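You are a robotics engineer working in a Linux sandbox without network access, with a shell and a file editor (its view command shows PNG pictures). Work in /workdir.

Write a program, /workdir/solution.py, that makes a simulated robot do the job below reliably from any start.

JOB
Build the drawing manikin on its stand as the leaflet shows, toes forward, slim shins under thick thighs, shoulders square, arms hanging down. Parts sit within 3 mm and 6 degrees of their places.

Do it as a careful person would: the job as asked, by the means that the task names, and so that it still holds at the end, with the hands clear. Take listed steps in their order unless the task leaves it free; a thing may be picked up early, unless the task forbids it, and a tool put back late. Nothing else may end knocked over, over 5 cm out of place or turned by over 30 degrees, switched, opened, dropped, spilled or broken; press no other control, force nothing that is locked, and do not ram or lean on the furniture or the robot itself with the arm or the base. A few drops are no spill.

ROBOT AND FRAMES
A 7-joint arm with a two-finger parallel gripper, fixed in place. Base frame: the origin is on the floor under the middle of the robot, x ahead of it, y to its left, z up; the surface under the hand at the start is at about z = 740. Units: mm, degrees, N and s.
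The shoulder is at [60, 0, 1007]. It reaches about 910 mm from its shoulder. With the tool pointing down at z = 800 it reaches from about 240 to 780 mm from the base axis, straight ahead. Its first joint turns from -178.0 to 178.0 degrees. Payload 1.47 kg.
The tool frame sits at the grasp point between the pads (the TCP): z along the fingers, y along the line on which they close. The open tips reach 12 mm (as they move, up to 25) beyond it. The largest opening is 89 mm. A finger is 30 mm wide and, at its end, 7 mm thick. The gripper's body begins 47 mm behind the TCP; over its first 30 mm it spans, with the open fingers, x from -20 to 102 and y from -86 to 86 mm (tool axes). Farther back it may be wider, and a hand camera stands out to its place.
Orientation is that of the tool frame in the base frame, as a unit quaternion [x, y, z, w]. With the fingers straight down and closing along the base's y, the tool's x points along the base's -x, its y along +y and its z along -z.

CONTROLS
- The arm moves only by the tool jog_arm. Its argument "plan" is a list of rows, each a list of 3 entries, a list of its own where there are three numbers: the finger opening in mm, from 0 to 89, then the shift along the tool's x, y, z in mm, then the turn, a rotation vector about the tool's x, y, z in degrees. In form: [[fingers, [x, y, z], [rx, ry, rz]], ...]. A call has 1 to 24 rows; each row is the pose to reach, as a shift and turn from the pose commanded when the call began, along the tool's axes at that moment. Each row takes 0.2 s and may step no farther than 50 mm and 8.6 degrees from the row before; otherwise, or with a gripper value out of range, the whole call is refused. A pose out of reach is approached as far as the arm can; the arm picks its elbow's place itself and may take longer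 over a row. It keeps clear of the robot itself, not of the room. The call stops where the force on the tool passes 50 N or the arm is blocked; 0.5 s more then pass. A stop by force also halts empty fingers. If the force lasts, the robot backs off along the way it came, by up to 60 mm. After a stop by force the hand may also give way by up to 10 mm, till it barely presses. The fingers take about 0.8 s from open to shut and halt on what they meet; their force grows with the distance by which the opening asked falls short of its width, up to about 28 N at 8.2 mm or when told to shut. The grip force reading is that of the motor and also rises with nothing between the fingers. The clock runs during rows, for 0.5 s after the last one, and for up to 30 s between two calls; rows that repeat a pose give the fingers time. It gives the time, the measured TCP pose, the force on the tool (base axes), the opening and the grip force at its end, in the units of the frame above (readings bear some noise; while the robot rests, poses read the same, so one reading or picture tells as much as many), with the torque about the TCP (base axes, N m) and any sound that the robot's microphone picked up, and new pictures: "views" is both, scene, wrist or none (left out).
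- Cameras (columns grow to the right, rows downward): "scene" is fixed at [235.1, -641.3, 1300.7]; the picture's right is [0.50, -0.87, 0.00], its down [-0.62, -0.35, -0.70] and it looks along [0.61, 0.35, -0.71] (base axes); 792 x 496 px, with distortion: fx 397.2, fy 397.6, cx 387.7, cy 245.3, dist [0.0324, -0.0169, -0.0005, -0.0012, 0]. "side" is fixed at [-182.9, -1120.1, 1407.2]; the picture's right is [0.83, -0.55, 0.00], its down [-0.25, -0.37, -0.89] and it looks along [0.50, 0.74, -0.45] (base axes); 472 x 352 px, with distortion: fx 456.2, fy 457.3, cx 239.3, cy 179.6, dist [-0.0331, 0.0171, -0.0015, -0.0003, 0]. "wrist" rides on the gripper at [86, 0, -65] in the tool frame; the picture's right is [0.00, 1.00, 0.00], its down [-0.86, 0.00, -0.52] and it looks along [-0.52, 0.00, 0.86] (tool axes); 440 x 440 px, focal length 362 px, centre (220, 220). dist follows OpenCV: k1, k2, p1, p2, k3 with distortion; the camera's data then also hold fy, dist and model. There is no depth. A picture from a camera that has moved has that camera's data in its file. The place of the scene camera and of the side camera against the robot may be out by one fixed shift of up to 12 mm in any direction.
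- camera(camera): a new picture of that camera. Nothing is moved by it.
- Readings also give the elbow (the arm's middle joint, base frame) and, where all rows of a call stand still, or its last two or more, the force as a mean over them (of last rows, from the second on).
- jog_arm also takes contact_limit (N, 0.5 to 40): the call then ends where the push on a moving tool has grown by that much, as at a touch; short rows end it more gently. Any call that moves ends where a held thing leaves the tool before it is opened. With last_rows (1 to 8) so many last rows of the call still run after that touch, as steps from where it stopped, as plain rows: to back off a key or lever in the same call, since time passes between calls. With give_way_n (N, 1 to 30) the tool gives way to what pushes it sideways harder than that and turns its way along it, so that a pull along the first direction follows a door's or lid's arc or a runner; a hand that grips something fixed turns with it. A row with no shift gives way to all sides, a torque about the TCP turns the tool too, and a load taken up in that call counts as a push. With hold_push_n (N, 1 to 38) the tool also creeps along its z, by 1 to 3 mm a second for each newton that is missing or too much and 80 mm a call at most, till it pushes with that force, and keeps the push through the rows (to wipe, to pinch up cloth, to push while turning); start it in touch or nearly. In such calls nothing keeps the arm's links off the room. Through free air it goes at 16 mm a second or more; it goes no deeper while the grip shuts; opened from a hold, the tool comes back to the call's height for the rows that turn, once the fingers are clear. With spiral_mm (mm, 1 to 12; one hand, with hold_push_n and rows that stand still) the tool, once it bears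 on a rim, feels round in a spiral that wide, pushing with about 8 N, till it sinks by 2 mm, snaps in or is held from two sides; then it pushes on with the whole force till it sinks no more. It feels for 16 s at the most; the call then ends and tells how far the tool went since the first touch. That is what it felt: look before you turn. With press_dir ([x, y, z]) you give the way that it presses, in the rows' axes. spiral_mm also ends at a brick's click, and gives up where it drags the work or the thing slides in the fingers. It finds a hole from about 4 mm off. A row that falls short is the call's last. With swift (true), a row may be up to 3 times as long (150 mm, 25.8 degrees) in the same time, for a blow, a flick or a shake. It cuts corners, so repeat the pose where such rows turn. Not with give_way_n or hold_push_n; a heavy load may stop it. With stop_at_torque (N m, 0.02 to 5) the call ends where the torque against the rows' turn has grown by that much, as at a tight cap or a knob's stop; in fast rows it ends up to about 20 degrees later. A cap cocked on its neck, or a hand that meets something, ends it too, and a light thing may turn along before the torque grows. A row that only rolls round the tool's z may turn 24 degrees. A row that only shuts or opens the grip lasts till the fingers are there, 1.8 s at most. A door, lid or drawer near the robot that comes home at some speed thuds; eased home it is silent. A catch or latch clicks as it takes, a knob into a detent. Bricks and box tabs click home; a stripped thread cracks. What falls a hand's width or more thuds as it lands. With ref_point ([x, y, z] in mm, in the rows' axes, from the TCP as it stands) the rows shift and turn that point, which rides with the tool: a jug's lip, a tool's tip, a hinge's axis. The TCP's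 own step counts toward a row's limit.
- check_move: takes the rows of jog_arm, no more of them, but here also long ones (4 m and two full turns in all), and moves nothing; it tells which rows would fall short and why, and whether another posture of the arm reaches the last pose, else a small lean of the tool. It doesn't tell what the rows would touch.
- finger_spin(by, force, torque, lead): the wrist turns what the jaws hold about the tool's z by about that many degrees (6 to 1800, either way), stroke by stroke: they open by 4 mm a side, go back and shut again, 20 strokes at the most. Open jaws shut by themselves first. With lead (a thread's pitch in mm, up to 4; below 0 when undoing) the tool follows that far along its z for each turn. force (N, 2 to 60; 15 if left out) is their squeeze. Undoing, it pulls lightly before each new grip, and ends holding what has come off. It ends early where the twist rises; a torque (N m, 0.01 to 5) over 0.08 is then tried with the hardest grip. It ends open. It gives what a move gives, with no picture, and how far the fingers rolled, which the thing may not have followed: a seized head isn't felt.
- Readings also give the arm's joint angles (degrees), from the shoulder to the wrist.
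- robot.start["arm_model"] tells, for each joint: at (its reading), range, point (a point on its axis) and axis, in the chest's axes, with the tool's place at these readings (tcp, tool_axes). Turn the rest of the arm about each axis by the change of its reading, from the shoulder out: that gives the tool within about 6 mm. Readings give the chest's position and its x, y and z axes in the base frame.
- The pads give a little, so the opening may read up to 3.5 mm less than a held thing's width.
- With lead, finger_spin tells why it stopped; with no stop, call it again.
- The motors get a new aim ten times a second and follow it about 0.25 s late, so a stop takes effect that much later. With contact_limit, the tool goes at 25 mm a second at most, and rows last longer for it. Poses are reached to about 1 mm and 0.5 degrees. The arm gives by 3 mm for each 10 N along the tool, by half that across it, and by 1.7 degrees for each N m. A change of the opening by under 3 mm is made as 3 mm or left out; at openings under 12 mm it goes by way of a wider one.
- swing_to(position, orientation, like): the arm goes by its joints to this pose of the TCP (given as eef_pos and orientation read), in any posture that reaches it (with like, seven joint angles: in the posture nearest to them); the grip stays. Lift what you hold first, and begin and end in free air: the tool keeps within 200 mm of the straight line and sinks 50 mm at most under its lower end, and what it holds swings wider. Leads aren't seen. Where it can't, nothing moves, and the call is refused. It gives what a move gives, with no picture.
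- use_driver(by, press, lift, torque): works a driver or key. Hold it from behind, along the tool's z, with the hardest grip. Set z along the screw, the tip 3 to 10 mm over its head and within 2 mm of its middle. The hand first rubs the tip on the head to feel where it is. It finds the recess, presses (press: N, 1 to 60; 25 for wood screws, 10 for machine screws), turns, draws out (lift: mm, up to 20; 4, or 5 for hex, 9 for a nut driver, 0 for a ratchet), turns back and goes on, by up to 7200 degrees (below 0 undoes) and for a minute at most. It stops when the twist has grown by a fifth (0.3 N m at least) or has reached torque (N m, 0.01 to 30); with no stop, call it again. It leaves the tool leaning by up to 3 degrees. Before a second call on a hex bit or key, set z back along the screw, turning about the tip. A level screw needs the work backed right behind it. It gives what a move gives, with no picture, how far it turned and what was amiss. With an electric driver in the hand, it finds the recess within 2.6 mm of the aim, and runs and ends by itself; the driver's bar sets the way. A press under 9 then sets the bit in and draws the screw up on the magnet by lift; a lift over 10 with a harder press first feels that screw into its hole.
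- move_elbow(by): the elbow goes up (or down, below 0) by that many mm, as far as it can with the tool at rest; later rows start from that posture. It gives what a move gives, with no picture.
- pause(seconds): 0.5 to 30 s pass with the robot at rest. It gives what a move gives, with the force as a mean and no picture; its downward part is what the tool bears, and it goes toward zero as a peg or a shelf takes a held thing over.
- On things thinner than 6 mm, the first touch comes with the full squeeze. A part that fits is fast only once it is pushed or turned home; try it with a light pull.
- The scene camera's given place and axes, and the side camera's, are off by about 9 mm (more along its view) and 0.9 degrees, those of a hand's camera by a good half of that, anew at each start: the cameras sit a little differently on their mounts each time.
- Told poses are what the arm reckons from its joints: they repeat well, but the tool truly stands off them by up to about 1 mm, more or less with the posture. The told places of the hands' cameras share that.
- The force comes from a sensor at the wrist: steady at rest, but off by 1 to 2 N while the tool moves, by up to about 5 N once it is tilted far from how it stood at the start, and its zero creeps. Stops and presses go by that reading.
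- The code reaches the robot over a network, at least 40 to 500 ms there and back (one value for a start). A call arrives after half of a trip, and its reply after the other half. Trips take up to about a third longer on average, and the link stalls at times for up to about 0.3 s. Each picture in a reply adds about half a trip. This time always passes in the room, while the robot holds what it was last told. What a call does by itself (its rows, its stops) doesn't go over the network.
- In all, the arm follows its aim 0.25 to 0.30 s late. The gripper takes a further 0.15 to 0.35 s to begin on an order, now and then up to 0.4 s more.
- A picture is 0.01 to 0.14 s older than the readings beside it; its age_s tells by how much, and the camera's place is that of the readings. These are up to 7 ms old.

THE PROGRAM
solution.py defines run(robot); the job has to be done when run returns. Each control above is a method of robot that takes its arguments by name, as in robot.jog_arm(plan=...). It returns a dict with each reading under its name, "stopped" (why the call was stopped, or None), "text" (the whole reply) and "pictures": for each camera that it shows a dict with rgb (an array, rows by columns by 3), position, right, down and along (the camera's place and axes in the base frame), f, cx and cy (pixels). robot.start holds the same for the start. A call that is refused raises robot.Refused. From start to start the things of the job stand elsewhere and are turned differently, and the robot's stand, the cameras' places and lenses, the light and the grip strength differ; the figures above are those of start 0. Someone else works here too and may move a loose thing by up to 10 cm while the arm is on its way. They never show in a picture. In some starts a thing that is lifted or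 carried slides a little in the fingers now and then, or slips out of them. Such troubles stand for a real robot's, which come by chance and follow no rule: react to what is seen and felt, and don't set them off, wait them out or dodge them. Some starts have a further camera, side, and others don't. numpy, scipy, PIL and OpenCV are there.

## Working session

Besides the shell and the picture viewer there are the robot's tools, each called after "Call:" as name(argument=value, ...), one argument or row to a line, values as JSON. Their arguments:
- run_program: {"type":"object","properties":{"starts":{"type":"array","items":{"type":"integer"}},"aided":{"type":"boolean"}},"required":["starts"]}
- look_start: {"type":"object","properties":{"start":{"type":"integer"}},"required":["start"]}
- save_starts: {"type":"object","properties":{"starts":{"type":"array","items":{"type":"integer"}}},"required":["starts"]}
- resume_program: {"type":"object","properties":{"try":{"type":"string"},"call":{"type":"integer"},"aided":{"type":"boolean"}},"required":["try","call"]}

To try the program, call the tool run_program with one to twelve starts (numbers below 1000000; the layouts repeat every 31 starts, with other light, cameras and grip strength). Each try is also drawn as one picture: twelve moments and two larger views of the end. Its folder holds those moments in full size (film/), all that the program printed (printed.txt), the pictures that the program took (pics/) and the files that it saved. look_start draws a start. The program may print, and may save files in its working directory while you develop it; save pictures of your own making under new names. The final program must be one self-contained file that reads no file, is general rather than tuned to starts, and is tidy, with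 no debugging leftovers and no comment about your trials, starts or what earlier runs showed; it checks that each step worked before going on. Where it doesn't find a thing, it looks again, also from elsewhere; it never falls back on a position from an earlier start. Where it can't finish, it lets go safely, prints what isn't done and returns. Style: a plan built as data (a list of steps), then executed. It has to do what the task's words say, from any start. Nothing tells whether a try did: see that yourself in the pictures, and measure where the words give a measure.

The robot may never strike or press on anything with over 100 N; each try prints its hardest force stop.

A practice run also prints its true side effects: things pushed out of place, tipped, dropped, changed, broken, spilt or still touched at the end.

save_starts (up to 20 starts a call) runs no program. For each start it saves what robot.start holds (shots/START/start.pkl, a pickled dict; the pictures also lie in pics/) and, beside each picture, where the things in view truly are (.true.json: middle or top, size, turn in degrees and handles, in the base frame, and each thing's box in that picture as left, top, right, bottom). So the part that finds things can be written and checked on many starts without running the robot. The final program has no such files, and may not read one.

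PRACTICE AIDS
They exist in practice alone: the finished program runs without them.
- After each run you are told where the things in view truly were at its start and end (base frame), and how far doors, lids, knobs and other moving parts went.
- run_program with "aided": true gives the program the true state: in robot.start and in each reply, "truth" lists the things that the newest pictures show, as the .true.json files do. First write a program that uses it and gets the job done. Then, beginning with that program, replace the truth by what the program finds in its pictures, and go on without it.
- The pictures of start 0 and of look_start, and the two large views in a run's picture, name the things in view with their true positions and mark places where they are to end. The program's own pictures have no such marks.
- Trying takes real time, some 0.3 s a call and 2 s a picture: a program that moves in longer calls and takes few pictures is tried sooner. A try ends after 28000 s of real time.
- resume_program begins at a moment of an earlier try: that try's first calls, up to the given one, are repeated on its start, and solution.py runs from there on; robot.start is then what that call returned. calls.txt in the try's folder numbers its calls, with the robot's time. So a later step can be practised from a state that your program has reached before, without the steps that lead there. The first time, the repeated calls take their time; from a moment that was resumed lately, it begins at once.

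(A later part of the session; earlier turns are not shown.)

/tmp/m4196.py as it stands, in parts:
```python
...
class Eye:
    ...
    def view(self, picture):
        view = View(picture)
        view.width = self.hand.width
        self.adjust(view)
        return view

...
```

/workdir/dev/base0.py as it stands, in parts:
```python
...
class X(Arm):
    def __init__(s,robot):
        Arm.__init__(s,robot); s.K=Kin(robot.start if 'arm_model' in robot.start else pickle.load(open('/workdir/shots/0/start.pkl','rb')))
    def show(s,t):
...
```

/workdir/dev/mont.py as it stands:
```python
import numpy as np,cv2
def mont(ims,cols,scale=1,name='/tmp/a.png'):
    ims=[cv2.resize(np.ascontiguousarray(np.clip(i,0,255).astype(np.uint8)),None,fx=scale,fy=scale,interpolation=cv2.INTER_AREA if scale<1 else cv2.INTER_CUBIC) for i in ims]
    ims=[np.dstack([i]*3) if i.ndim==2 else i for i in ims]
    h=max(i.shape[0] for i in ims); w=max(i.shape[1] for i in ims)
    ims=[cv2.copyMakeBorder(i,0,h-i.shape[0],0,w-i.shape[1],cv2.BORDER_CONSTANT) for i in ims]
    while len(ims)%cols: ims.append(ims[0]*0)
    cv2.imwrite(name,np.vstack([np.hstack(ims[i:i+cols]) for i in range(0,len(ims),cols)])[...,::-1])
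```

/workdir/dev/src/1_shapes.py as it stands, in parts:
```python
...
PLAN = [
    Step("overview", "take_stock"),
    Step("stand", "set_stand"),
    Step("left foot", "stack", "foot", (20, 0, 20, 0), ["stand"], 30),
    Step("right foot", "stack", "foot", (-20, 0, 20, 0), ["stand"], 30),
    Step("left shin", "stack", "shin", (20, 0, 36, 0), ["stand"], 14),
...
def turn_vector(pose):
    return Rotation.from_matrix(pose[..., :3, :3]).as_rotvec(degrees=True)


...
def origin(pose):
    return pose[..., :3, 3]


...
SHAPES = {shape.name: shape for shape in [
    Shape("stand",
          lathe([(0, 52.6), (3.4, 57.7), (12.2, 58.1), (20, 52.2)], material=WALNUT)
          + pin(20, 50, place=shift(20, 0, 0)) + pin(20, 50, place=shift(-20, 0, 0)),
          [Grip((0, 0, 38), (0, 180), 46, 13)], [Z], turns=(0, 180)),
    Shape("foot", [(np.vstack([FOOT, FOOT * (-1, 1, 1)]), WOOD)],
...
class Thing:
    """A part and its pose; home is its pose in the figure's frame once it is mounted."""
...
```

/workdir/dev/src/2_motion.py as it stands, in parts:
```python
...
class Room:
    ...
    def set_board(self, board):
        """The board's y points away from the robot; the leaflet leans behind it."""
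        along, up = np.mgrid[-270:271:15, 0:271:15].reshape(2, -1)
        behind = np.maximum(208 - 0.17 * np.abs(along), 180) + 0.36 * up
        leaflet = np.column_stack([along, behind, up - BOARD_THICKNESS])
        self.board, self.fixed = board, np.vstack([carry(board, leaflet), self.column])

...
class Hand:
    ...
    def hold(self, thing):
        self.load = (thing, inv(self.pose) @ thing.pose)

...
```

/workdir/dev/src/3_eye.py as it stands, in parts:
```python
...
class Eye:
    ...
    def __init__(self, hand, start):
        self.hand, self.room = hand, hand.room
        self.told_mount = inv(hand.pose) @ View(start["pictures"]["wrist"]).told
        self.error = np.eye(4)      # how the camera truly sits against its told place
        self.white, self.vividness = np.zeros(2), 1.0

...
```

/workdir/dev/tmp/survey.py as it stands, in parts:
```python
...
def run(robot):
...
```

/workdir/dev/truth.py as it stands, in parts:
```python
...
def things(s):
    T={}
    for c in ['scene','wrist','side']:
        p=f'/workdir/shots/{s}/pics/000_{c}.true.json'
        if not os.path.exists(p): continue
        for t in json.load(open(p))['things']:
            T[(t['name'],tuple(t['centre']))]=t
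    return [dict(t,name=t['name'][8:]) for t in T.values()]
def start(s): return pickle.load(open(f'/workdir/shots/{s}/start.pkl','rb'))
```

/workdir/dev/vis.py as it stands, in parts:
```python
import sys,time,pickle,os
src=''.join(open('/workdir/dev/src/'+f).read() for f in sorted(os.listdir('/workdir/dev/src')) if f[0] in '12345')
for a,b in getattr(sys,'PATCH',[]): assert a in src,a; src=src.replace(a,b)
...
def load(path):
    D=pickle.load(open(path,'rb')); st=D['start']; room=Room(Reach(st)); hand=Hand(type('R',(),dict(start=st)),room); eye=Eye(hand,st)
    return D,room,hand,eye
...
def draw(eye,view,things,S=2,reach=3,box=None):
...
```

Call:
run_program(
  starts=[0],
  aided=true,
)

```text
start 0: the program ran to its end; ended at 616 s after 304 calls; force stops 0; side effects: none; picture: runs/021_start0/film.png
truly, at the start (base frame, mm): manikin stand middle [458.0, -176.0, 774.0], turned 94.0 degrees; manikin foot middle [310.0, 126.0, 757.0], turned -130.0 degrees; manikin shin middle [404.0, 42.0, 791.0], turned 139.0 degrees; manikin thigh middle [295.0, 29.0, 795.0], turned -84.0 degrees; manikin foot middle [404.0, -459.0, 757.0], turned 100.0 degrees; manikin shin middle [330.0, -166.0, 791.0], turned 21.0 degrees; manikin thigh middle [584.0, -65.0, 795.0], turned -3.0 degrees; manikin hips middle [454.0, 19.0, 783.0], turned -85.0 degrees; manikin waist ball middle [442.0, 213.0, 759.0], turned 168.0 degrees; manikin chest middle [540.0, -409.0, 787.0], turned 141.0 degrees; manikin head middle [578.0, -288.0, 775.0], turned -145.0 degrees; manikin arm middle [434.0, 264.0, 757.0], turned 91.0 degrees; manikin arm middle [452.0, -509.0, 757.0], turned -89.0 degrees; manikin work board middle [441.0, -123.0, 750.0], turned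 -89.0 degrees; manikin leaflet middle [764.0, -80.0, 873.0], turned -80.0 degrees
truly, at the end (base frame, mm): manikin stand middle [458.0, -176.0, 774.0], turned 94.0 degrees; manikin foot middle [310.0, 126.0, 757.0], turned -130.0 degrees; manikin shin middle [404.0, 42.0, 791.0], turned 139.0 degrees; manikin thigh middle [295.0, 29.0, 795.0], turned -84.0 degrees; manikin foot middle [404.0, -459.0, 757.0], turned 100.0 degrees; manikin shin middle [330.0, -166.0, 791.0], turned 21.0 degrees; manikin thigh middle [584.0, -65.0, 795.0], turned -3.0 degrees; manikin hips middle [454.0, 19.0, 783.0], turned -85.0 degrees; manikin waist ball middle [442.0, 213.0, 759.0], turned 168.0 degrees; manikin chest middle [540.0, -409.0, 787.0], turned 141.0 degrees; manikin head middle [578.0, -288.0, 775.0], turned -145.0 degrees; manikin arm middle [434.0, 264.0, 757.0], turned 91.0 degrees; manikin arm middle [452.0, -509.0, 757.0], turned -89.0 degrees; manikin work board middle [441.0, -123.0, 750.0], turned -89.0 degrees; manikin leaflet middle [764.0, -80.0, 873.0], turned -80.0 degrees
stand: something new lies by the stand
stand: something new lies by the stand
stand: something new lies by the stand
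stand: something new lies by the stand
stand: something new lies by the stand
stand: the stand is not where it was
Not done: left foot, right foot, left shin, right shin, left thigh, right thigh, hips, waist ball, chest, head, left arm, right arm
```

```bash
cd /workdir/runs/021_start0; head -50 notes.txt; tail -8 notes.txt; cat > /workdir/dev/rv.py <<'E'
from vis import *
import vis,glob
def fmt(x):
    if isinstance(x, (float, np.floating)): return "%.2f" % x
    if isinstance(x, (list, tuple)): return "(" + " ".join(map(fmt, x)) + ")"
    return str(x)
vis.note=lambda *a:print(*map(fmt,a)); vis.vec=vec=lambda T:np.r_[origin(T),turn_vector(T)]
def rd(run): return run if '/' in run else glob.glob(f'/workdir/runs/{run.replace("_","_start")}')[0]
def state(run,n):
    d=rd(run); st=pickle.load(open(d+'/start.pkl','rb')); D=pickle.load(open(d+'/v/%03d.pkl'%n,'rb'))
    b=Builder(type('R',(),dict(start=st))); r,h,s=b.room,b.hand,b.scout; e=s.eye
    r.set_board(D['board']); r.studs=D['studs']; e.error,e.white,e.vividness=D['error'],D['white'],D['vividness']; h.pose=h.aim=D['pose']; h.joints=D['joints']; h.width=D['width']; P={}
    for name,pose,home,step,held in D['things']:
        t=Thing(SHAPES[name],pose); t.home=home; r.things.append(t)
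        if step: P[step]=t
        if held: h.hold(t)
    s.parts={p.name:P[p.name] for p in PLAN if p.name in P}; r.stand=P.get('stand'); b.truth=D['truth']
    return b,e.view(D['pic'])
def getview(b,run,n):
    D=pickle.load(open(rd(run)+'/v/%03d.pkl'%n,'rb')); b.hand.width=D['width']; return b.scout.eye.view(D['pic'])
def tr(run,n,names=None):
    D=pickle.load(open(rd(run)+'/v/%03d.pkl'%n,'rb')); return [(t['name'][8:],t['centre'],t['yaw'],t['tilt']) for t in D['truth'] or [] if not names or t['name'][8:] in names]
if __name__=='__main__':
    ims=[]
    for n in map(int,sys.argv[2:]):
        b,v=state(sys.argv[1],n); im=np.ascontiguousarray(draw(b.scout.eye,v,b.room.things,S=2 if len(sys.argv)<7 else 1)); cv2.putText(im,str(n),(5,20),0,.7,(255,0,0),2); ims.append(im)
    mont(ims,2 if len(ims)<5 else 4)
E
cd /workdir/dev; sed -i "s/if f\[0\] in '12345'/if f[0] in '123456'/" vis.py; python rv.py 021_0 15
```

```text
   0   0 STEP overview
  94  14 filled left foot 0.03
  94  14 filled right foot 0.05
  94  14 filled left shin 0.00
  94  14 filled right shin 0.01
  97  14 patch 352 hips [452.2   18.47 764.34] [0. 0. 1.] 1.08 1.00
  99  14 patch 303 arm [440.84 271.34 758.08] [0.27 0.96 0.03] 1.02 0.99
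 101  14 patch 287 arm [ 458.81 -518.8   758.62] [ 0.27 -0.96  0.03] 1.01 0.99
 103  14 patch 258 chest [ 538.   -409.77  781.9 ] [ 0. -0.  1.] 1.04 0.99
 105  14 patch 141 foot [ 397.12 -461.12  757.92] [ 0. -0.  1.] 1.02 0.98
 107  14 patch 119 foot [311.07 122.17 757.62] [ 0. -0.  1.] 1.01 0.98
 108  14 patch 117 waist ball [439.62 212.23 759.23] [-0. -0.  1.] 1.05 1.00
 110  14 patch 57 thigh [293.    28.05 787.79] [-0. -0.  1.] 1.02 1.00
 111  14 patch 53 head [ 576.11 -288.76  778.21] [ 0. -0.  1.] 0.99 0.99
 113  14 patch 51 thigh [582.11 -65.62 787.39] [ 0. -0.  1.] 1.02 1.00
 115  14 patch 50 shin [401.69  41.21 784.23] [-0. -0.  1.] 1.07 1.00
 117  14 patch 48 arm [ 549.36 -446.12  757.56] [0.28 0.96 0.  ] 0.11 0.15
 119  14 patch 28 shin [ 328.6  -166.35  784.12] [-0. -0.  1.] 1.03 0.99
 124  14 stock [-6.4  -1.1  -8.38 -0.7  -0.23  0.01] [ 439.06 -122.87  749.  ] [ 455.85 -176.51  748.86    0.      0.     93.71] () (stand)
 124  14 STEP stand
 125  14 turn 50
 157  15 take stand 0 0 [ -0.     0.    48.19 127.28 127.28  -0.  ] [ 0.7   0.3  -0.44] 0.58 388.00
 157  15 TROUBLE something new lies by the stand
 158  15 STEP overview
 251  29 filled left foot 0.04
 251  29 filled right foot 0.05
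 251  29 filled left shin 0.00
 251  29 filled right shin 0.01
 253  29 patch 330 hips [452.27  18.55 764.39] [ 0. -0.  1.] 1.08 1.00
 255  29 patch 295 arm [440.96 271.35 757.88] [0.27 0.96 0.03] 1.02 1.00
 256  29 patch 269 arm [ 458.97 -518.72  758.59] [ 0.28 -0.96  0.02] 1.00 0.98
 259  29 patch 244 chest [ 538.18 -409.77  781.74] [0. 0. 1.] 1.04 0.99
 260  29 patch 130 foot [ 397.41 -461.    757.9 ] [ 0. -0.  1.] 1.03 0.96
 262  29 patch 126 foot [311.26 122.14 757.66] [ 0. -0.  1.] 1.04 0.99
 263  29 patch 112 waist ball [439.64 212.33 759.09] [-0. -0.  1.] 1.05 1.00
 266  29 patch 85 thigh [582.15 -65.44 787.23] [-0. -0.  1.] 1.00 0.99
 267  29 patch 65 head [ 576.12 -288.64  778.1 ] [ 0. -0.  1.] 0.99 0.99
 269  29 patch 49 thigh [293.15  28.03 787.72] [-0. -0.  1.] 1.03 1.00
 271  29 patch 42 shin [401.79  41.45 783.92] [-0. -0.  1.] 1.02 1.00
 273  29 patch 28 shin [ 328.52 -166.38  783.97] [-0. -0.  1.] 1.04 0.98
 274  29 stock [-6.4  -1.1  -8.38 -0.7  -0.23  0.01] [ 439.06 -122.87  749.  ] [ 456.01 -176.42  748.67   -0.04   -0.     93.87] () (stand)
 274  29 STEP stand
 275  29 turn 50
 310  30 take stand 0 0 [ -0.     0.    48.19 127.28 127.28  -0.  ] [ 0.51 -0.02 -0.34] 0.58 394.00
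 310  30 TROUBLE something new lies by the stand
 312  30 STEP overview
 413  44 filled left foot 0.03
 413  44 filled right foot 0.04
 413  44 filled left shin 0.00
 413  44 filled right shin 0.00
 868  89 patch 49 thigh [293.22  28.13 787.74] [-0. -0.  1.] 1.02 1.00
 870  89 patch 42 shin [401.79  41.41 783.91] [-0. -0.  1.] 1.06 1.00
 872  89 patch 28 shin [ 328.54 -166.37  783.88] [-0. -0.  1.] 1.05 1.00
 872  89 stock [-6.4  -1.1  -8.38 -0.7  -0.23  0.01] [ 439.06 -122.87  749.  ] [ 456.08 -176.4   748.76    0.05    0.08   94.06] () (stand)
 872  89 STEP stand
 873  89 turn 50
 899  90 take stand 0 0 [ -0.     0.    48.19 127.28 127.28  -0.  ] [ 0.34 -0.05 -0.53] 0.54 393.00
 899  90 TROUBLE the stand is not where it was
```

View /tmp/a.png

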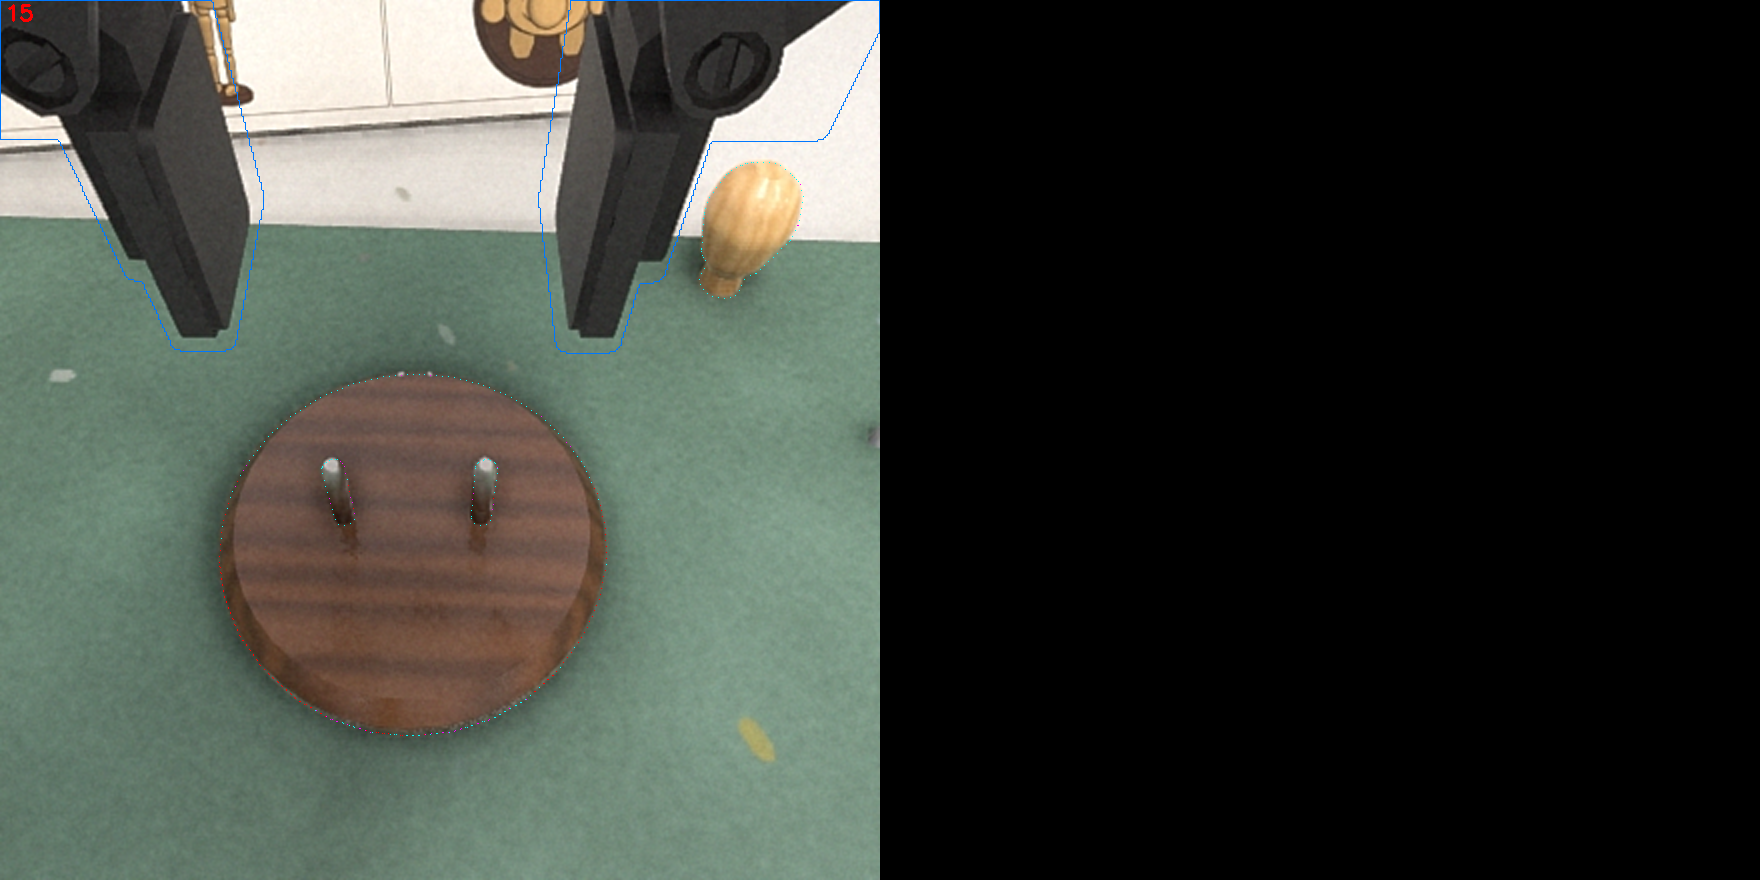

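```bash
cd /workdir/dev; wc -l src/*; cat src/1_shapes.py src/2_motion.py
```

```text
  277 src/1_shapes.py
  299 src/2_motion.py
  391 src/3_eye.py
  190 src/4_grasps.py
  208 src/5_scout.py
  288 src/6_builder.py
 1653 total
"""Builds the drawing manikin on its stand.

Every part is found by fitting its outline to pictures of the wrist camera, on the
board and again in the fingers. PLAN lists the leaflet's steps; run() executes them.
Units are mm, degrees and N; a pose is a 4 x 4 matrix.
"""
from collections import Counter, namedtuple
from functools import cache
from itertools import permutations, product

import cv2
import numpy as np
from numpy.linalg import inv, norm
from scipy.ndimage import gaussian_filter1d
from scipy.sparse.csgraph import dijkstra
from scipy.spatial import ConvexHull, KDTree
from scipy.spatial.distance import cdist
from scipy.spatial.transform import Rotation

# ------------------------------------------------------------------------------- plan

# A place is x, y, z and a turn in the figure's frame: x along the stand's pins, toes
# towards -y, z up from the board. "on" names the pins' owners, "depth" is the pins' length.
Step = namedtuple("Step", "name action part place on depth", defaults=(None, None, (), 0))

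PLAN = [
    Step("overview", "take_stock"),
    Step("stand", "set_stand"),
    Step("left foot", "stack", "foot", (20, 0, 20, 0), ["stand"], 30),
    Step("right foot", "stack", "foot", (-20, 0, 20, 0), ["stand"], 30),
    Step("left shin", "stack", "shin", (20, 0, 36, 0), ["stand"], 14),
    Step("right shin", "stack", "shin", (-20, 0, 36, 0), ["stand"], 14),
    Step("left thigh", "stack", "thigh", (20, 0, 106, 0), ["left shin"], 14),
    Step("right thigh", "stack", "thigh", (-20, 0, 106, 0), ["right shin"], 14),
    Step("hips", "stack", "hips", (0, 0, 184, 0), ["left thigh", "right thigh"], 14),
    Step("waist ball", "stack", "waist ball", (0, 0, 218, 0), ["hips"], 34),
    Step("chest", "stack", "chest", (0, 0, 238, 0), ["hips"], 14),
    Step("head", "stack", "head", (0, 0, 300, 0), ["chest"], 14),
    Step("left arm", "hang", "arm", (40.7, 0, 158.3, 0), ["chest"], 17),
    Step("right arm", "hang", "arm", (-40.7, 0, 158.3, 180), ["chest"], 17),
    Step("last look", "inspect"),
]
TRIES = 6

TABLE_Z = 740.0
BOARD_SIZE = np.array([880.0, 320.0])
BOARD_THICKNESS = 9.0
STAND_TOP = 20.0
CLEAR = 100.0   # no loose part is taller; the hand travels above this height


class Trouble(Exception):
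    """A step did not work out; it may be tried again."""


# --------------------------------------------------------------------------- geometry

X, Y, Z = np.eye(3)
RANDOM = np.random.default_rng(0)


def unit(v):
    return v / norm(v, axis=-1, keepdims=True)


def shift(*offset):
    offset = np.asarray(offset[0] if len(offset) == 1 else offset, float)
    pose = np.tile(np.eye(4), offset.shape[:-1] + (1, 1))
    pose[..., :3, 3] = offset
    return pose


def turn(vector):
    vector = np.asarray(vector, float)
    pose = np.tile(np.eye(4), vector.shape[:-1] + (1, 1))
    pose[..., :3, :3] = Rotation.from_rotvec(vector, degrees=True).as_matrix()
    return pose


def motion(change):
    return shift(change[:3]) @ turn(change[3:])


def turn_vector(pose):
    return Rotation.from_matrix(pose[..., :3, :3]).as_rotvec(degrees=True)


def turn_between(a, b):
    """The shortest turn that takes direction a to direction b."""
    axis = np.cross(a, b)
    if norm(axis) < 1e-9:
        return turn(X * (0 if a @ b > 0 else 180))
    return turn(unit(axis) * np.degrees(np.arctan2(norm(axis), a @ b)))


def angle(a, b):
    return np.degrees(np.arccos(np.clip((unit(a) * unit(b)).sum(-1), -1, 1)))


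def heading(v):
    return np.degrees(np.arctan2(v[..., 1], v[..., 0]))


def wrap(degrees, period=360):
    return (degrees + period / 2) % period - period / 2


def origin(pose):
    return pose[..., :3, 3]


def axis(pose, index):
    return pose[..., :3, index]


def carry(pose, points):
    if np.ndim(points) == 1:
        return pose[..., :3, :3] @ points + origin(pose)
    return points @ np.swapaxes(pose[..., :3, :3], -1, -2) + pose[..., None, :3, 3]


def about(frame, change):
    """A change given in the axes of a frame, as a change in the base frame."""
    return frame @ change @ inv(frame)


def level(pose):
    """The pose turned upright about its origin."""
    return about(shift(origin(pose)), turn_between(axis(pose, 2), Z)) @ pose


def placed(step):
    """The pose that the step's part is to have in the figure's frame."""
    return shift(step.place[:3]) @ turn(Z * step.place[3])


def thinned(points, spacing):
    return points[np.unique(np.round(points / spacing), axis=0, return_index=True)[1]]


# ------------------------------------------------------------------------------ parts

WOOD, WALNUT, STEEL, HOLE = range(4)
CIRCLE = np.array([(np.cos(a), np.sin(a), 0) for a in np.arange(32) * np.pi / 16])

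# A grip: the point to hold, the closing directions (degrees from the part's x), the
# width there, how far the finger tips should pass the point, a cost, and how far the
# fingers may be pitched about their closing line, away from the part's z.
Grip = namedtuple("Grip", "point directions width bite cost pitches",
                  defaults=(0, range(-105, 106, 15)))
ALL_ROUND = tuple(range(0, 360, 15))


def lathe(profile, depth=1.0, material=WOOD, place=np.eye(4)):
    """Convex slices of a turned body; the profile lists heights and radii."""
    rings = [carry(place, CIRCLE * (r, r * depth, 0) + z * Z) for z, r in profile]
    return [(np.vstack(pair), material) for pair in zip(rings, rings[1:])]


def pin(root, tip, radius=2.95, place=np.eye(4)):
    return lathe([(root, radius), (tip - 1.8, radius), (tip, radius - 1.1)], 1, STEEL, place)


def skin(points):
    """Points spread over the surface of a convex piece."""
    triangles = points[ConvexHull(points).simplices]
    areas = norm(np.cross(*(triangles[:, 1:] - triangles[:, :1]).transpose(1, 0, 2)), axis=1)
    chosen = RANDOM.choice(triangles, int(areas.sum() / 12), p=areas / areas.sum())
    return (chosen * RANDOM.dirichlet((1, 1, 1), len(chosen))[..., None]).sum(1)


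def hole(centre, outward):
    return [(carry(shift(centre) @ turn_between(Z, outward), CIRCLE * 3.05), outward)]


class Shape:
    """A part as convex pieces in its own frame, z up from its foot.

    rests: roughly the directions that can point up while it lies or stands on a flat top.
    turns: the turns about its z that leave it the same.
    """

    def __init__(self, name, pieces, grips, rests, turns=ALL_ROUND, holes=()):
        self.name, self.pieces, self.grips, self.holes = name, pieces, grips, holes
        self.turns, self.round = turns, turns == ALL_ROUND
        self.points = np.vstack([points for points, _ in pieces])
        solids = [points for points, material in pieces if material in (WOOD, WALNUT)]
        volumes = [ConvexHull(points).volume for points in solids]
        self.volume = sum(volumes)
        self.centre = np.average([p.mean(0) for p in solids], axis=0, weights=volumes)
        self.cloud = thinned(np.vstack([self.points] + [skin(points) for points, _ in pieces]), 4)
        self.box = np.array([[self.points.min(0), self.points.max(0)]])
        spread = RANDOM.uniform(*self.box[0], (1500, 3))
        faces = [ConvexHull(points).equations for points in solids]
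        inside = np.any([(spread @ f[:, :3].T + f[:, 3]).max(1) < 0 for f in faces], axis=0)
        self.core = spread[inside][:120]
        self.tips = [points[32:].mean(0) for points, material in pieces if material == STEEL][1::2]
        faces = -ConvexHull(self.points).equations[:, :3]
        self.rests = [faces[np.argmax(faces @ rest)] for rest in rests]

    def resting(self, up, yaw, x, y, floor):
        """The pose in which the part rests with its centre over x, y."""
        pose = turn(Z * yaw) @ turn_between(up, Z)
        centre = pose[:3, :3] @ self.centre
        return shift(x - centre[0], y - centre[1], floor - (self.points @ up).min()) @ pose


FOOT = np.array([(6.5, 11.4, 0), (9.3, 4.7, 0), (10.1, -23.5, 0), (5.4, -35.2, 0),
                 (6.6, 11.9, 11.6), (9.1, 7.2, 13.8), (9.4, -10.2, 12.6), (10.5, -23.7, 8.3),
                 (4.9, -35, 4.2), (6.3, 8.1, 16), (6.8, 5.8, 16), (7.7, -7.5, 16)])
SHOULDER = np.array([31.4, 0, 47.0])    # the hole in the chest
ARM_PIN = np.array([-27.0, 0, 127.0])   # the tip of an arm's pin
ELBOW = np.array([0, 0, 73.0])          # where the fingers fit between arm and waist

SHAPES = {shape.name: shape for shape in [
    Shape("stand",
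          lathe([(0, 52.6), (3.4, 57.7), (12.2, 58.1), (20, 52.2)], material=WALNUT)
          + pin(20, 50, place=shift(20, 0, 0)) + pin(20, 50, place=shift(-20, 0, 0)),
          [Grip((0, 0, 38), (0, 180), 46, 13)], [Z], turns=(0, 180)),
    Shape("foot", [(np.vstack([FOOT, FOOT * (-1, 1, 1)]), WOOD)],
          [Grip((0, 0, 6), (0, 180), 20, 3),
           Grip((0, -10, 7), (0, 180), 21, 4, cost=25),
           Grip((0, -11.5, 3), (90, 270), 47, 4, cost=60)],
          [Z, X, -X, -Z], turns=(0,), holes=hole((0, 0, 16), Z) + hole((0, 0, 0), -Z)),
    Shape("shin",
          lathe([(0, 6.85), (3.4, 7.95), (44.6, 10.95), (49.3, 10.45), (57.3, 7.85), (62.8, 9.7),
                 (66.9, 9.1), (70, 6.9)]) + pin(70, 84),
          [Grip((0, 0, 46), ALL_ROUND, 22, 10)], [Z, (1, 0, 0.07)]),
    Shape("thigh",
          lathe([(0, 8.85), (3.55, 10), (49.9, 14.2), (54.1, 13.65), (61.9, 10.1), (68.7, 12.4),
                 (74.2, 11.6), (78, 8.9)]) + pin(78, 92),
          [Grip((0, 0, 51), ALL_ROUND, 28.5, 10)], [Z, (1, 0, 0.09)]),
    Shape("hips",
          lathe([(0, 30.6), (2.3, 33.8), (4, 35.1), (19.4, 32.7), (34, 23.4)], 0.586) + pin(34, 68),
          [Grip((0, 0, 9), (90, 270), 40, 6), Grip((0, 0, 19), (90, 270), 39, 5, cost=30),
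           Grip((0, 0, 8), (0, 180), 69, 5, cost=40)],
          [Z, (0, 1, -0.1)], turns=(0, 180)),
    Shape("waist ball", lathe([(0, 10.7), (4.9, 15.35), (14.6, 15.5), (20, 11.2)]),
          [Grip((0, 0, 10), ALL_ROUND, 31, 7)], [Z, X],
          holes=hole((0, 0, 20), Z) + hole((0, 0, 0), -Z)),
    Shape("chest",
          lathe([(0, 19.6), (2.4, 22.5), (10, 25.3), (35.6, 31.6), (40.7, 31.8), (53.7, 31.45),
                 (62, 20.4)], 0.648) + pin(62, 76),
          [Grip((0, 0, 44), (90, 270), 40.5, 16), Grip((0, 0, 44), (0, 180), 63, 12, cost=40)],
          [Z, (0, 1, 0.16)], turns=(0, 180),
          holes=hole(SHOULDER, X) + hole(SHOULDER * (-1, 1, 1), -X)),
    Shape("head",
          lathe([(0, 8), (9.8, 7.6), (15.9, 11.9), (31.6, 15.85), (36.7, 15.9), (44.9, 13.85),
                 (47.6, 12.1), (53, 5.3)]),
          [Grip((0, 0, 34), ALL_ROUND, 32, 10)], [Z, (1, 0, 0.25)]),
    Shape("arm",
          lathe([(0, 2.2), (6, 6.75), (15.4, 7.25), (24, 5.2), (55.1, 8.35), (59.3, 8.15),
                 (67.8, 6.2), (72.9, 7.5), (78.2, 6.6), (107.5, 9.45), (117.8, 7.65),
                 (125.1, 10.2), (128, 10.2), (132.9, 8.65), (136.5, 3.1)])
          + pin(9.5, -ARM_PIN[0], 2.6, shift(0, 0, ARM_PIN[2]) @ turn(-90 * Y)),
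          [Grip(ELBOW, (15, 165), 16.5, 5, pitches=range(60, 121, 15))],
          [(0.26, 1, 0.03), (0.26, -1, 0.03)], turns=(0,)),
]}


class Thing:
    """A part and its pose; home is its pose in the figure's frame once it is mounted."""

    def __init__(self, shape, pose):
        self.shape, self.pose, self.home = shape, pose, None
        self.match = self.marks = self.seen = 0

    def point(self, local):
        return carry(self.pose, local)

    def centre(self):
        return self.point(self.shape.centre)

    def up(self):
        """The direction in the part's own frame that points up."""
        return self.pose[2, :3]



# ----------------------------------------------------------------------------- motion

DOWN = turn(180 * Y)    # the fingers straight down


def finger_tip(opening):
    """How far the finger tips reach beyond the TCP."""
    return np.sqrt(55 ** 2 - (opening / 2 - 9) ** 2) - 30


def gripper_boxes(opening):
    """Low and high corners of the gripper's parts on the tool's +y side, fingers first."""
    half, tip = opening / 2, finger_tip(opening)
    return np.array([
        [(-15, half, tip - 42), (15, half + 7, tip)],
        [(-9, half + 7, tip - 45), (9, half + 13, tip - 9)],
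        [(-10, half + 2, tip - 60), (10, half + 27, tip - 35)],
        [(-12, half / 2 + 8, -95), (12, 54 + 0.77 * half, tip - 49)],
        [(-22, 0, -75), (22, 47, -45)],
        [(-58, 0, -128), (-30, 25, -72)],
        [(35, 0, -133), (93, 11, -72)],
        [(65, 0, -98), (107, 19, -49)],
        [(-42, 0, -160), (42, 56, -72)]])


def corners(boxes):
    return np.vstack([list(product(*box.T)) for box in boxes])


def folded(points):
    """Points in the tool's frame, mirrored to its +y side."""
    return np.where([0, 1, 0], np.abs(points), points)


def box_distance(points, boxes):
    """The least distance between any of the points and any of the boxes."""
    points, (low, high) = points.T.copy()[:, None], boxes.transpose(1, 2, 0)[..., None]
    beyond = np.maximum(low - points, points - high)
    return (norm(np.maximum(beyond, 0), axis=0) + np.minimum(beyond.max(0), 0)).min(initial=99)


class Reach:
    """The arm's kinematics. Its postures keep the elbow upright, the third joint at 0."""

    FREE = [0, 1, 3, 4, 5]
    WRISTS = [(0, 70), (80, 80), (-80, 80), (0, -50)]

    def __init__(self, start):
        model = start["arm_model"]
        chest, tool = shift(start["chest position"]), shift(model["tcp"])
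        chest[:3, :3] = np.transpose(start["chest axes"])
        tool[:3, :3] = Rotation.from_matrix(np.transpose(model["tool_axes"])).as_matrix()
        self.at, self.limits = np.array(model["at"]), np.array(model["range"]) + (7, -7)
        self.points = carry(chest, np.array(model["point"]))
        self.axes = unit(np.array(model["axis"])) @ chest[:3, :3].T
        self.tool, self.shoulder = chest @ tool, self.points[0]

    def forward(self, joints):
        """The tool's poses, and the joints' points and axes, for rows of joint angles."""
        link, points, axes = np.eye(4), [], []
        for point, direction, change in zip(self.points, self.axes, (joints - self.at).T):
            link = link @ shift(point) @ turn(np.outer(change, direction)) @ shift(-point)
            points.append(carry(link, point))
            axes.append(link[:, :3, :3] @ direction)
        return link @ self.tool, np.stack(points, 1), np.stack(axes, 1)

    def near(self, poses, seeds):
        """The joint angles for the poses nearest to the seeds; NaN where there are none."""
        joints = np.nan_to_num(np.broadcast_to(seeds, (len(poses), 7)), nan=30.0)
        for _ in range(25):
            tool, points, axes = self.forward(joints)
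            tcp, along = origin(tool), axis(tool, 2)
            miss = np.hstack([(origin(poses) - tcp) / 300, axis(poses, 2) - along])
            if np.abs(miss).max(initial=0) < 1e-4:
                break
            rates = np.concatenate([np.cross(axes, tcp[:, None] - points) / 300,
                                    np.cross(axes, along[:, None])], 2)[:, self.FREE]
            square = rates @ rates.transpose(0, 2, 1) + 1e-4 * np.eye(5)
            step = np.linalg.solve(square, rates @ miss[..., None])[..., 0]
            step /= np.maximum(1, np.abs(step).max(1, keepdims=True) / 0.4)
            joints[:, self.FREE] += np.degrees(step)
            joints = np.clip(joints, *self.limits.T)
        joints[:, 6] = wrap(joints[:, 6] + turn_vector(inv(tool) @ poses)[:, 2])
        good = ((np.abs(miss).max(1) < 1e-3) & (np.abs(joints[:, 6]) < self.limits[6, 1])
                & (norm(points[:, 5] - self.shoulder, axis=1) < 635))
        return np.where(good[:, None] & np.isfinite(seeds), joints, np.nan)

    def solve(self, poses):
        joints = np.full((len(poses), 7), np.nan)
        wrists = origin(poses) - 200 * axis(poses, 2) - self.shoulder
        for roll, pitch in self.WRISTS:
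            left = np.isnan(joints[:, 0]) & (norm(wrists, axis=1) < 750)
            if left.any():
                seeds = np.tile([0.0, 0, 0, 120, roll, pitch, 0], (left.sum(), 1))
                seeds[:, 0] = heading(wrists[left])
                joints[left] = self.near(poses[left], seeds)
        return joints

    def follow(self, poses, joints):
        """Like near, for a short straight move: no joint may have to jump."""
        result = self.near(poses, joints)
        return np.where((np.abs(result - joints).max(1) < 45)[:, None], result, np.nan)

    def strain(self, joints):
        """A cost for postures near a joint's limit, a straight elbow or a straight wrist."""
        margins = np.hstack([joints - self.limits[:, 0], self.limits[:, 1] - joints,
                             np.abs(joints[:, 3:4]) - 25, np.abs(joints[:, 5:6]) - 5])
        return np.maximum(15 - margins, 0).sum(1)


class Room:
    """What is known of the surroundings, and how much space a pose leaves."""

    def __init__(self, reach):
        self.reach, self.things, self.studs = reach, [], np.empty((0, 3))
        self.board = self.leaflet = self.fixed = self.stand = None
        self.column = np.vstack([CIRCLE * 75 + reach.shoulder + z * Z for z in range(-270, 80, 20)])

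    def set_board(self, board):
        """The board's y points away from the robot; the leaflet leans behind it."""
        along, up = np.mgrid[-270:271:15, 0:271:15].reshape(2, -1)
        behind = np.maximum(208 - 0.17 * np.abs(along), 180) + 0.36 * up
        self.leaflet = carry(board, np.column_stack([along, behind, up - BOARD_THICKNESS]))
        self.board, self.fixed = board, np.vstack([self.leaflet, self.column])

    def beyond_board(self, points):
        return (np.abs(carry(inv(self.board), points)[..., :2]) - BOARD_SIZE / 2).max(-1)

    def floor(self, points):
        """The height of the table, the board or the stand under the points."""
        height = origin(self.board)[2] - BOARD_THICKNESS * (self.beyond_board(points) > 2)
        if self.stand is None:
            return height
        return height + STAND_TOP * (norm((points - origin(self.stand.pose))[..., :2], axis=-1) < 53)

    def obstacles(self, but=()):
        clouds = [carry(thing.pose, thing.shape.cloud) for thing in self.things if thing not in but]
        return np.vstack([self.fixed, self.studs] + clouds)

    def gripper_space(self, poses, opening, obstacles, load=None):
        """The gap between the obstacles and the gripper with its load (thing, pose in it)."""
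        boxes, space = gripper_boxes(opening), np.empty(len(poses))
        for i, distances in enumerate(cdist(carry(poses, -60 * Z), obstacles)):
            local = carry(inv(poses[i]), obstacles[distances < (210 if load else 160)])
            space[i] = box_distance(folded(local), boxes)
            if load:
                space[i] = min(space[i], box_distance(carry(inv(load[1]), local), load[0].shape.box))
        return space

    def floor_space(self, poses, opening, load=None):
        points = corners(gripper_boxes(opening))
        points = [points, points * (1, -1, 1)]
        if load:
            points.append(carry(load[1], load[0].shape.cloud[::4]))
        points = carry(poses, np.vstack(points))
        return (points[..., 2] - self.floor(points)).min(1)

    def arm_space(self, joints, obstacles):
        """The gap around the wrist and the forearm, taken as a chain of balls."""
        tool, points, _ = self.reach.forward(joints)
        elbow, wrist, flange = points[:, 3], points[:, 5], origin(tool) - 175 * axis(tool, 2)
        hub = flange - 75 * axis(tool, 2)
        balls = [(flange, 48), ((flange + hub) / 2, 52), (hub, 58), (wrist, 65)]
        balls += [(wrist + (elbow - wrist) * t, 65) for t in (0.2, 0.4, 0.6, 0.8, 1)]
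        centres, radii = np.stack([c for c, _ in balls], 1), np.array([r for _, r in balls])
        gaps = KDTree(obstacles).query(centres)[0]
        return (np.minimum(gaps, centres[..., 2] - origin(self.board)[2]) - radii).min(1)

    def space(self, joints, opening, obstacles, load=None):
        """The least gap in each posture; far below zero where there is no posture."""
        space, known = np.full(len(joints), -99.0), np.isfinite(joints[:, 0])
        if known.any():
            poses = self.reach.forward(joints[known])[0]
            space[known] = np.min([self.gripper_space(poses, opening, obstacles, load),
                                   self.floor_space(poses, opening, load),
                                   self.arm_space(joints[known], obstacles)], axis=0)
        return space

    def route(self, start, goal, opening, load=None):
        """Postures from start to goal that free straight moves of the joints connect."""
        obstacles = thinned(self.obstacles(but=load[:1] if load else ()), 8)
        ends = np.array([start, goal])
        end_poses = self.reach.forward(ends)[0]
        end_space = self.space(ends, opening, obstacles, load)
        lowest = min(CLEAR, *self.floor_space(end_poses, opening, load)) - 15

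        def free(joints):
            poses = self.reach.forward(joints)[0]
            away = norm(origin(poses)[:, None] - origin(end_poses), axis=2)
            needed = np.minimum(25, (end_space - 2 + 0.15 * away).min(1))
            return ((self.space(joints, opening, obstacles, load) > needed)
                    & (self.floor_space(poses, opening, load) > lowest))

        def clear(a, b):
            return free(np.linspace(a, b, 3 + int(np.abs(b - a) @ (.7, .7, .5, .6, .3, .4, .15))))

        if clear(start, goal).all():
            return [start, goal]
        nodes = [self.reach.near(shift(lift * Z - back * axis(end_poses, 2)) @ end_poses, ends)
                 for lift in (0, 60, 140, 240) for back in (0, 60, 140) if lift or back]
        nodes.append(start + (goal - start) * RANDOM.uniform(0, 1, (160, 1))
                     + RANDOM.normal((0, -15, 0, 0, 0, 0, 0), (20, 20, 0, 25, 10, 25, 0), (160, 7)))
        nodes = np.clip(np.vstack(nodes), *self.reach.limits.T)
        nodes = nodes[np.isfinite(nodes[:, 0])]
        nodes = np.vstack([ends, nodes[free(nodes)]])
        lengths = 15 + norm((nodes[:, None] - nodes) * (1, 1, 1, 1, .5, .7, .2), axis=2)
        lengths[0, 1], checked = np.inf, set()
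        for _ in range(400):
            before, path = dijkstra(lengths, indices=0, return_predecessors=True)[1], [1]
            if before[1] < 0:
                break
            while path[0]:
                path.insert(0, before[path[0]])
            for a, b in zip(path, path[1:]):
                if (a, b) not in checked and not clear(nodes[a], nodes[b]).all():
                    lengths[a, b] = np.inf
                    break
                checked.add((a, b))
            else:
                return list(nodes[path])
        raise Trouble("there is no free way for the arm")


class Hand:
    """The robot's moves. aim is the pose last commanded, pose the one measured.

    load is the part in the fingers with its pose in the tool's frame.
    """

    def __init__(self, robot, room):
        self.robot, self.room, self.load = robot, room, None
        self.aim = self.pose = self.joints = self.width = None
        self._read(robot.start)
        self.opening = min(self.width, 89.0)

    def _read(self, reply):
        """Takes in the readings; tells whether the move fell short of the aim."""
        before, self.width = self.width, reply["gripper_width"]
        self.joints, self.pose = np.array(reply["joint angles"]), shift(reply["eef_pos"])
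        self.pose[:3, :3] = Rotation.from_quat(reply["orientation"]).as_matrix()
        short = self.aim is None or reply["stopped"] or norm(origin(self.aim - self.pose)) > 4
        if short:
            self.aim = self.pose
        if self.load:
            self.load[0].pose = self.pose @ self.load[1]
            if self.width < before - 5:
                raise Trouble(f"the {self.load[0].shape.name} slipped in the fingers")
        return bool(short)

    def hold(self, thing):
        self.load = (thing, inv(self.pose) @ thing.pose)

    def glide(self, goal, step=30.0, touch=None):
        """Moves straight to the goal; tells whether a touch or a stop ended the move."""
        options = {"contact_limit": touch} if touch else {}
        while True:
            change = inv(self.aim) @ goal
            change = np.concatenate([origin(change), turn_vector(change)])
            count = int(max(norm(change[:3]) / step, norm(change[3:]) / 6)) + 1
            rows = np.outer(np.arange(1, min(count, 24) + 1) / count, change)
            plan = [[float(self.opening), row[:3].tolist(), row[3:].tolist()] for row in rows]
            reply = self.robot.jog_arm(plan=plan, **options)
            self.aim = self.aim @ motion(rows[-1])
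            short = self._read(reply)
            if short or count <= 24:
                return short

    def move(self, goal, step=30.0, touch=None):
        if self.glide(goal, step, touch):
            raise Trouble("the hand was stopped on its way")

    def grip(self, opening):
        self.opening = opening
        self.glide(self.aim)

    def rest(self):
        self._read(self.robot.pause(seconds=0.5))

    def travel(self, joints):
        """Goes through free air to a posture."""
        route = self.room.route(self.joints, joints, self.width, self.load)
        for a, b in zip(route, route[1:]):
            count = int(np.max(np.abs(b - a) / (55, 35, 35, 35, 55, 45, 170))) + 1
            for posture in np.linspace(a, b, count + 1)[1:]:
                self.swing(posture)

    def swing(self, joints):
        goal = self.room.reach.forward(joints[None])[0][0]
        orientation = Rotation.from_matrix(goal[:3, :3]).as_quat()
        try:
            reply = self.robot.swing_to(position=origin(goal).tolist(),
                                        orientation=orientation.tolist(), like=joints.tolist())
        except self.robot.Refused as refusal:
            raise Trouble(f"a move was refused: {refusal}") from None
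        self.aim = goal
        if self._read(reply):
            raise Trouble("the arm was stopped on its way")
```

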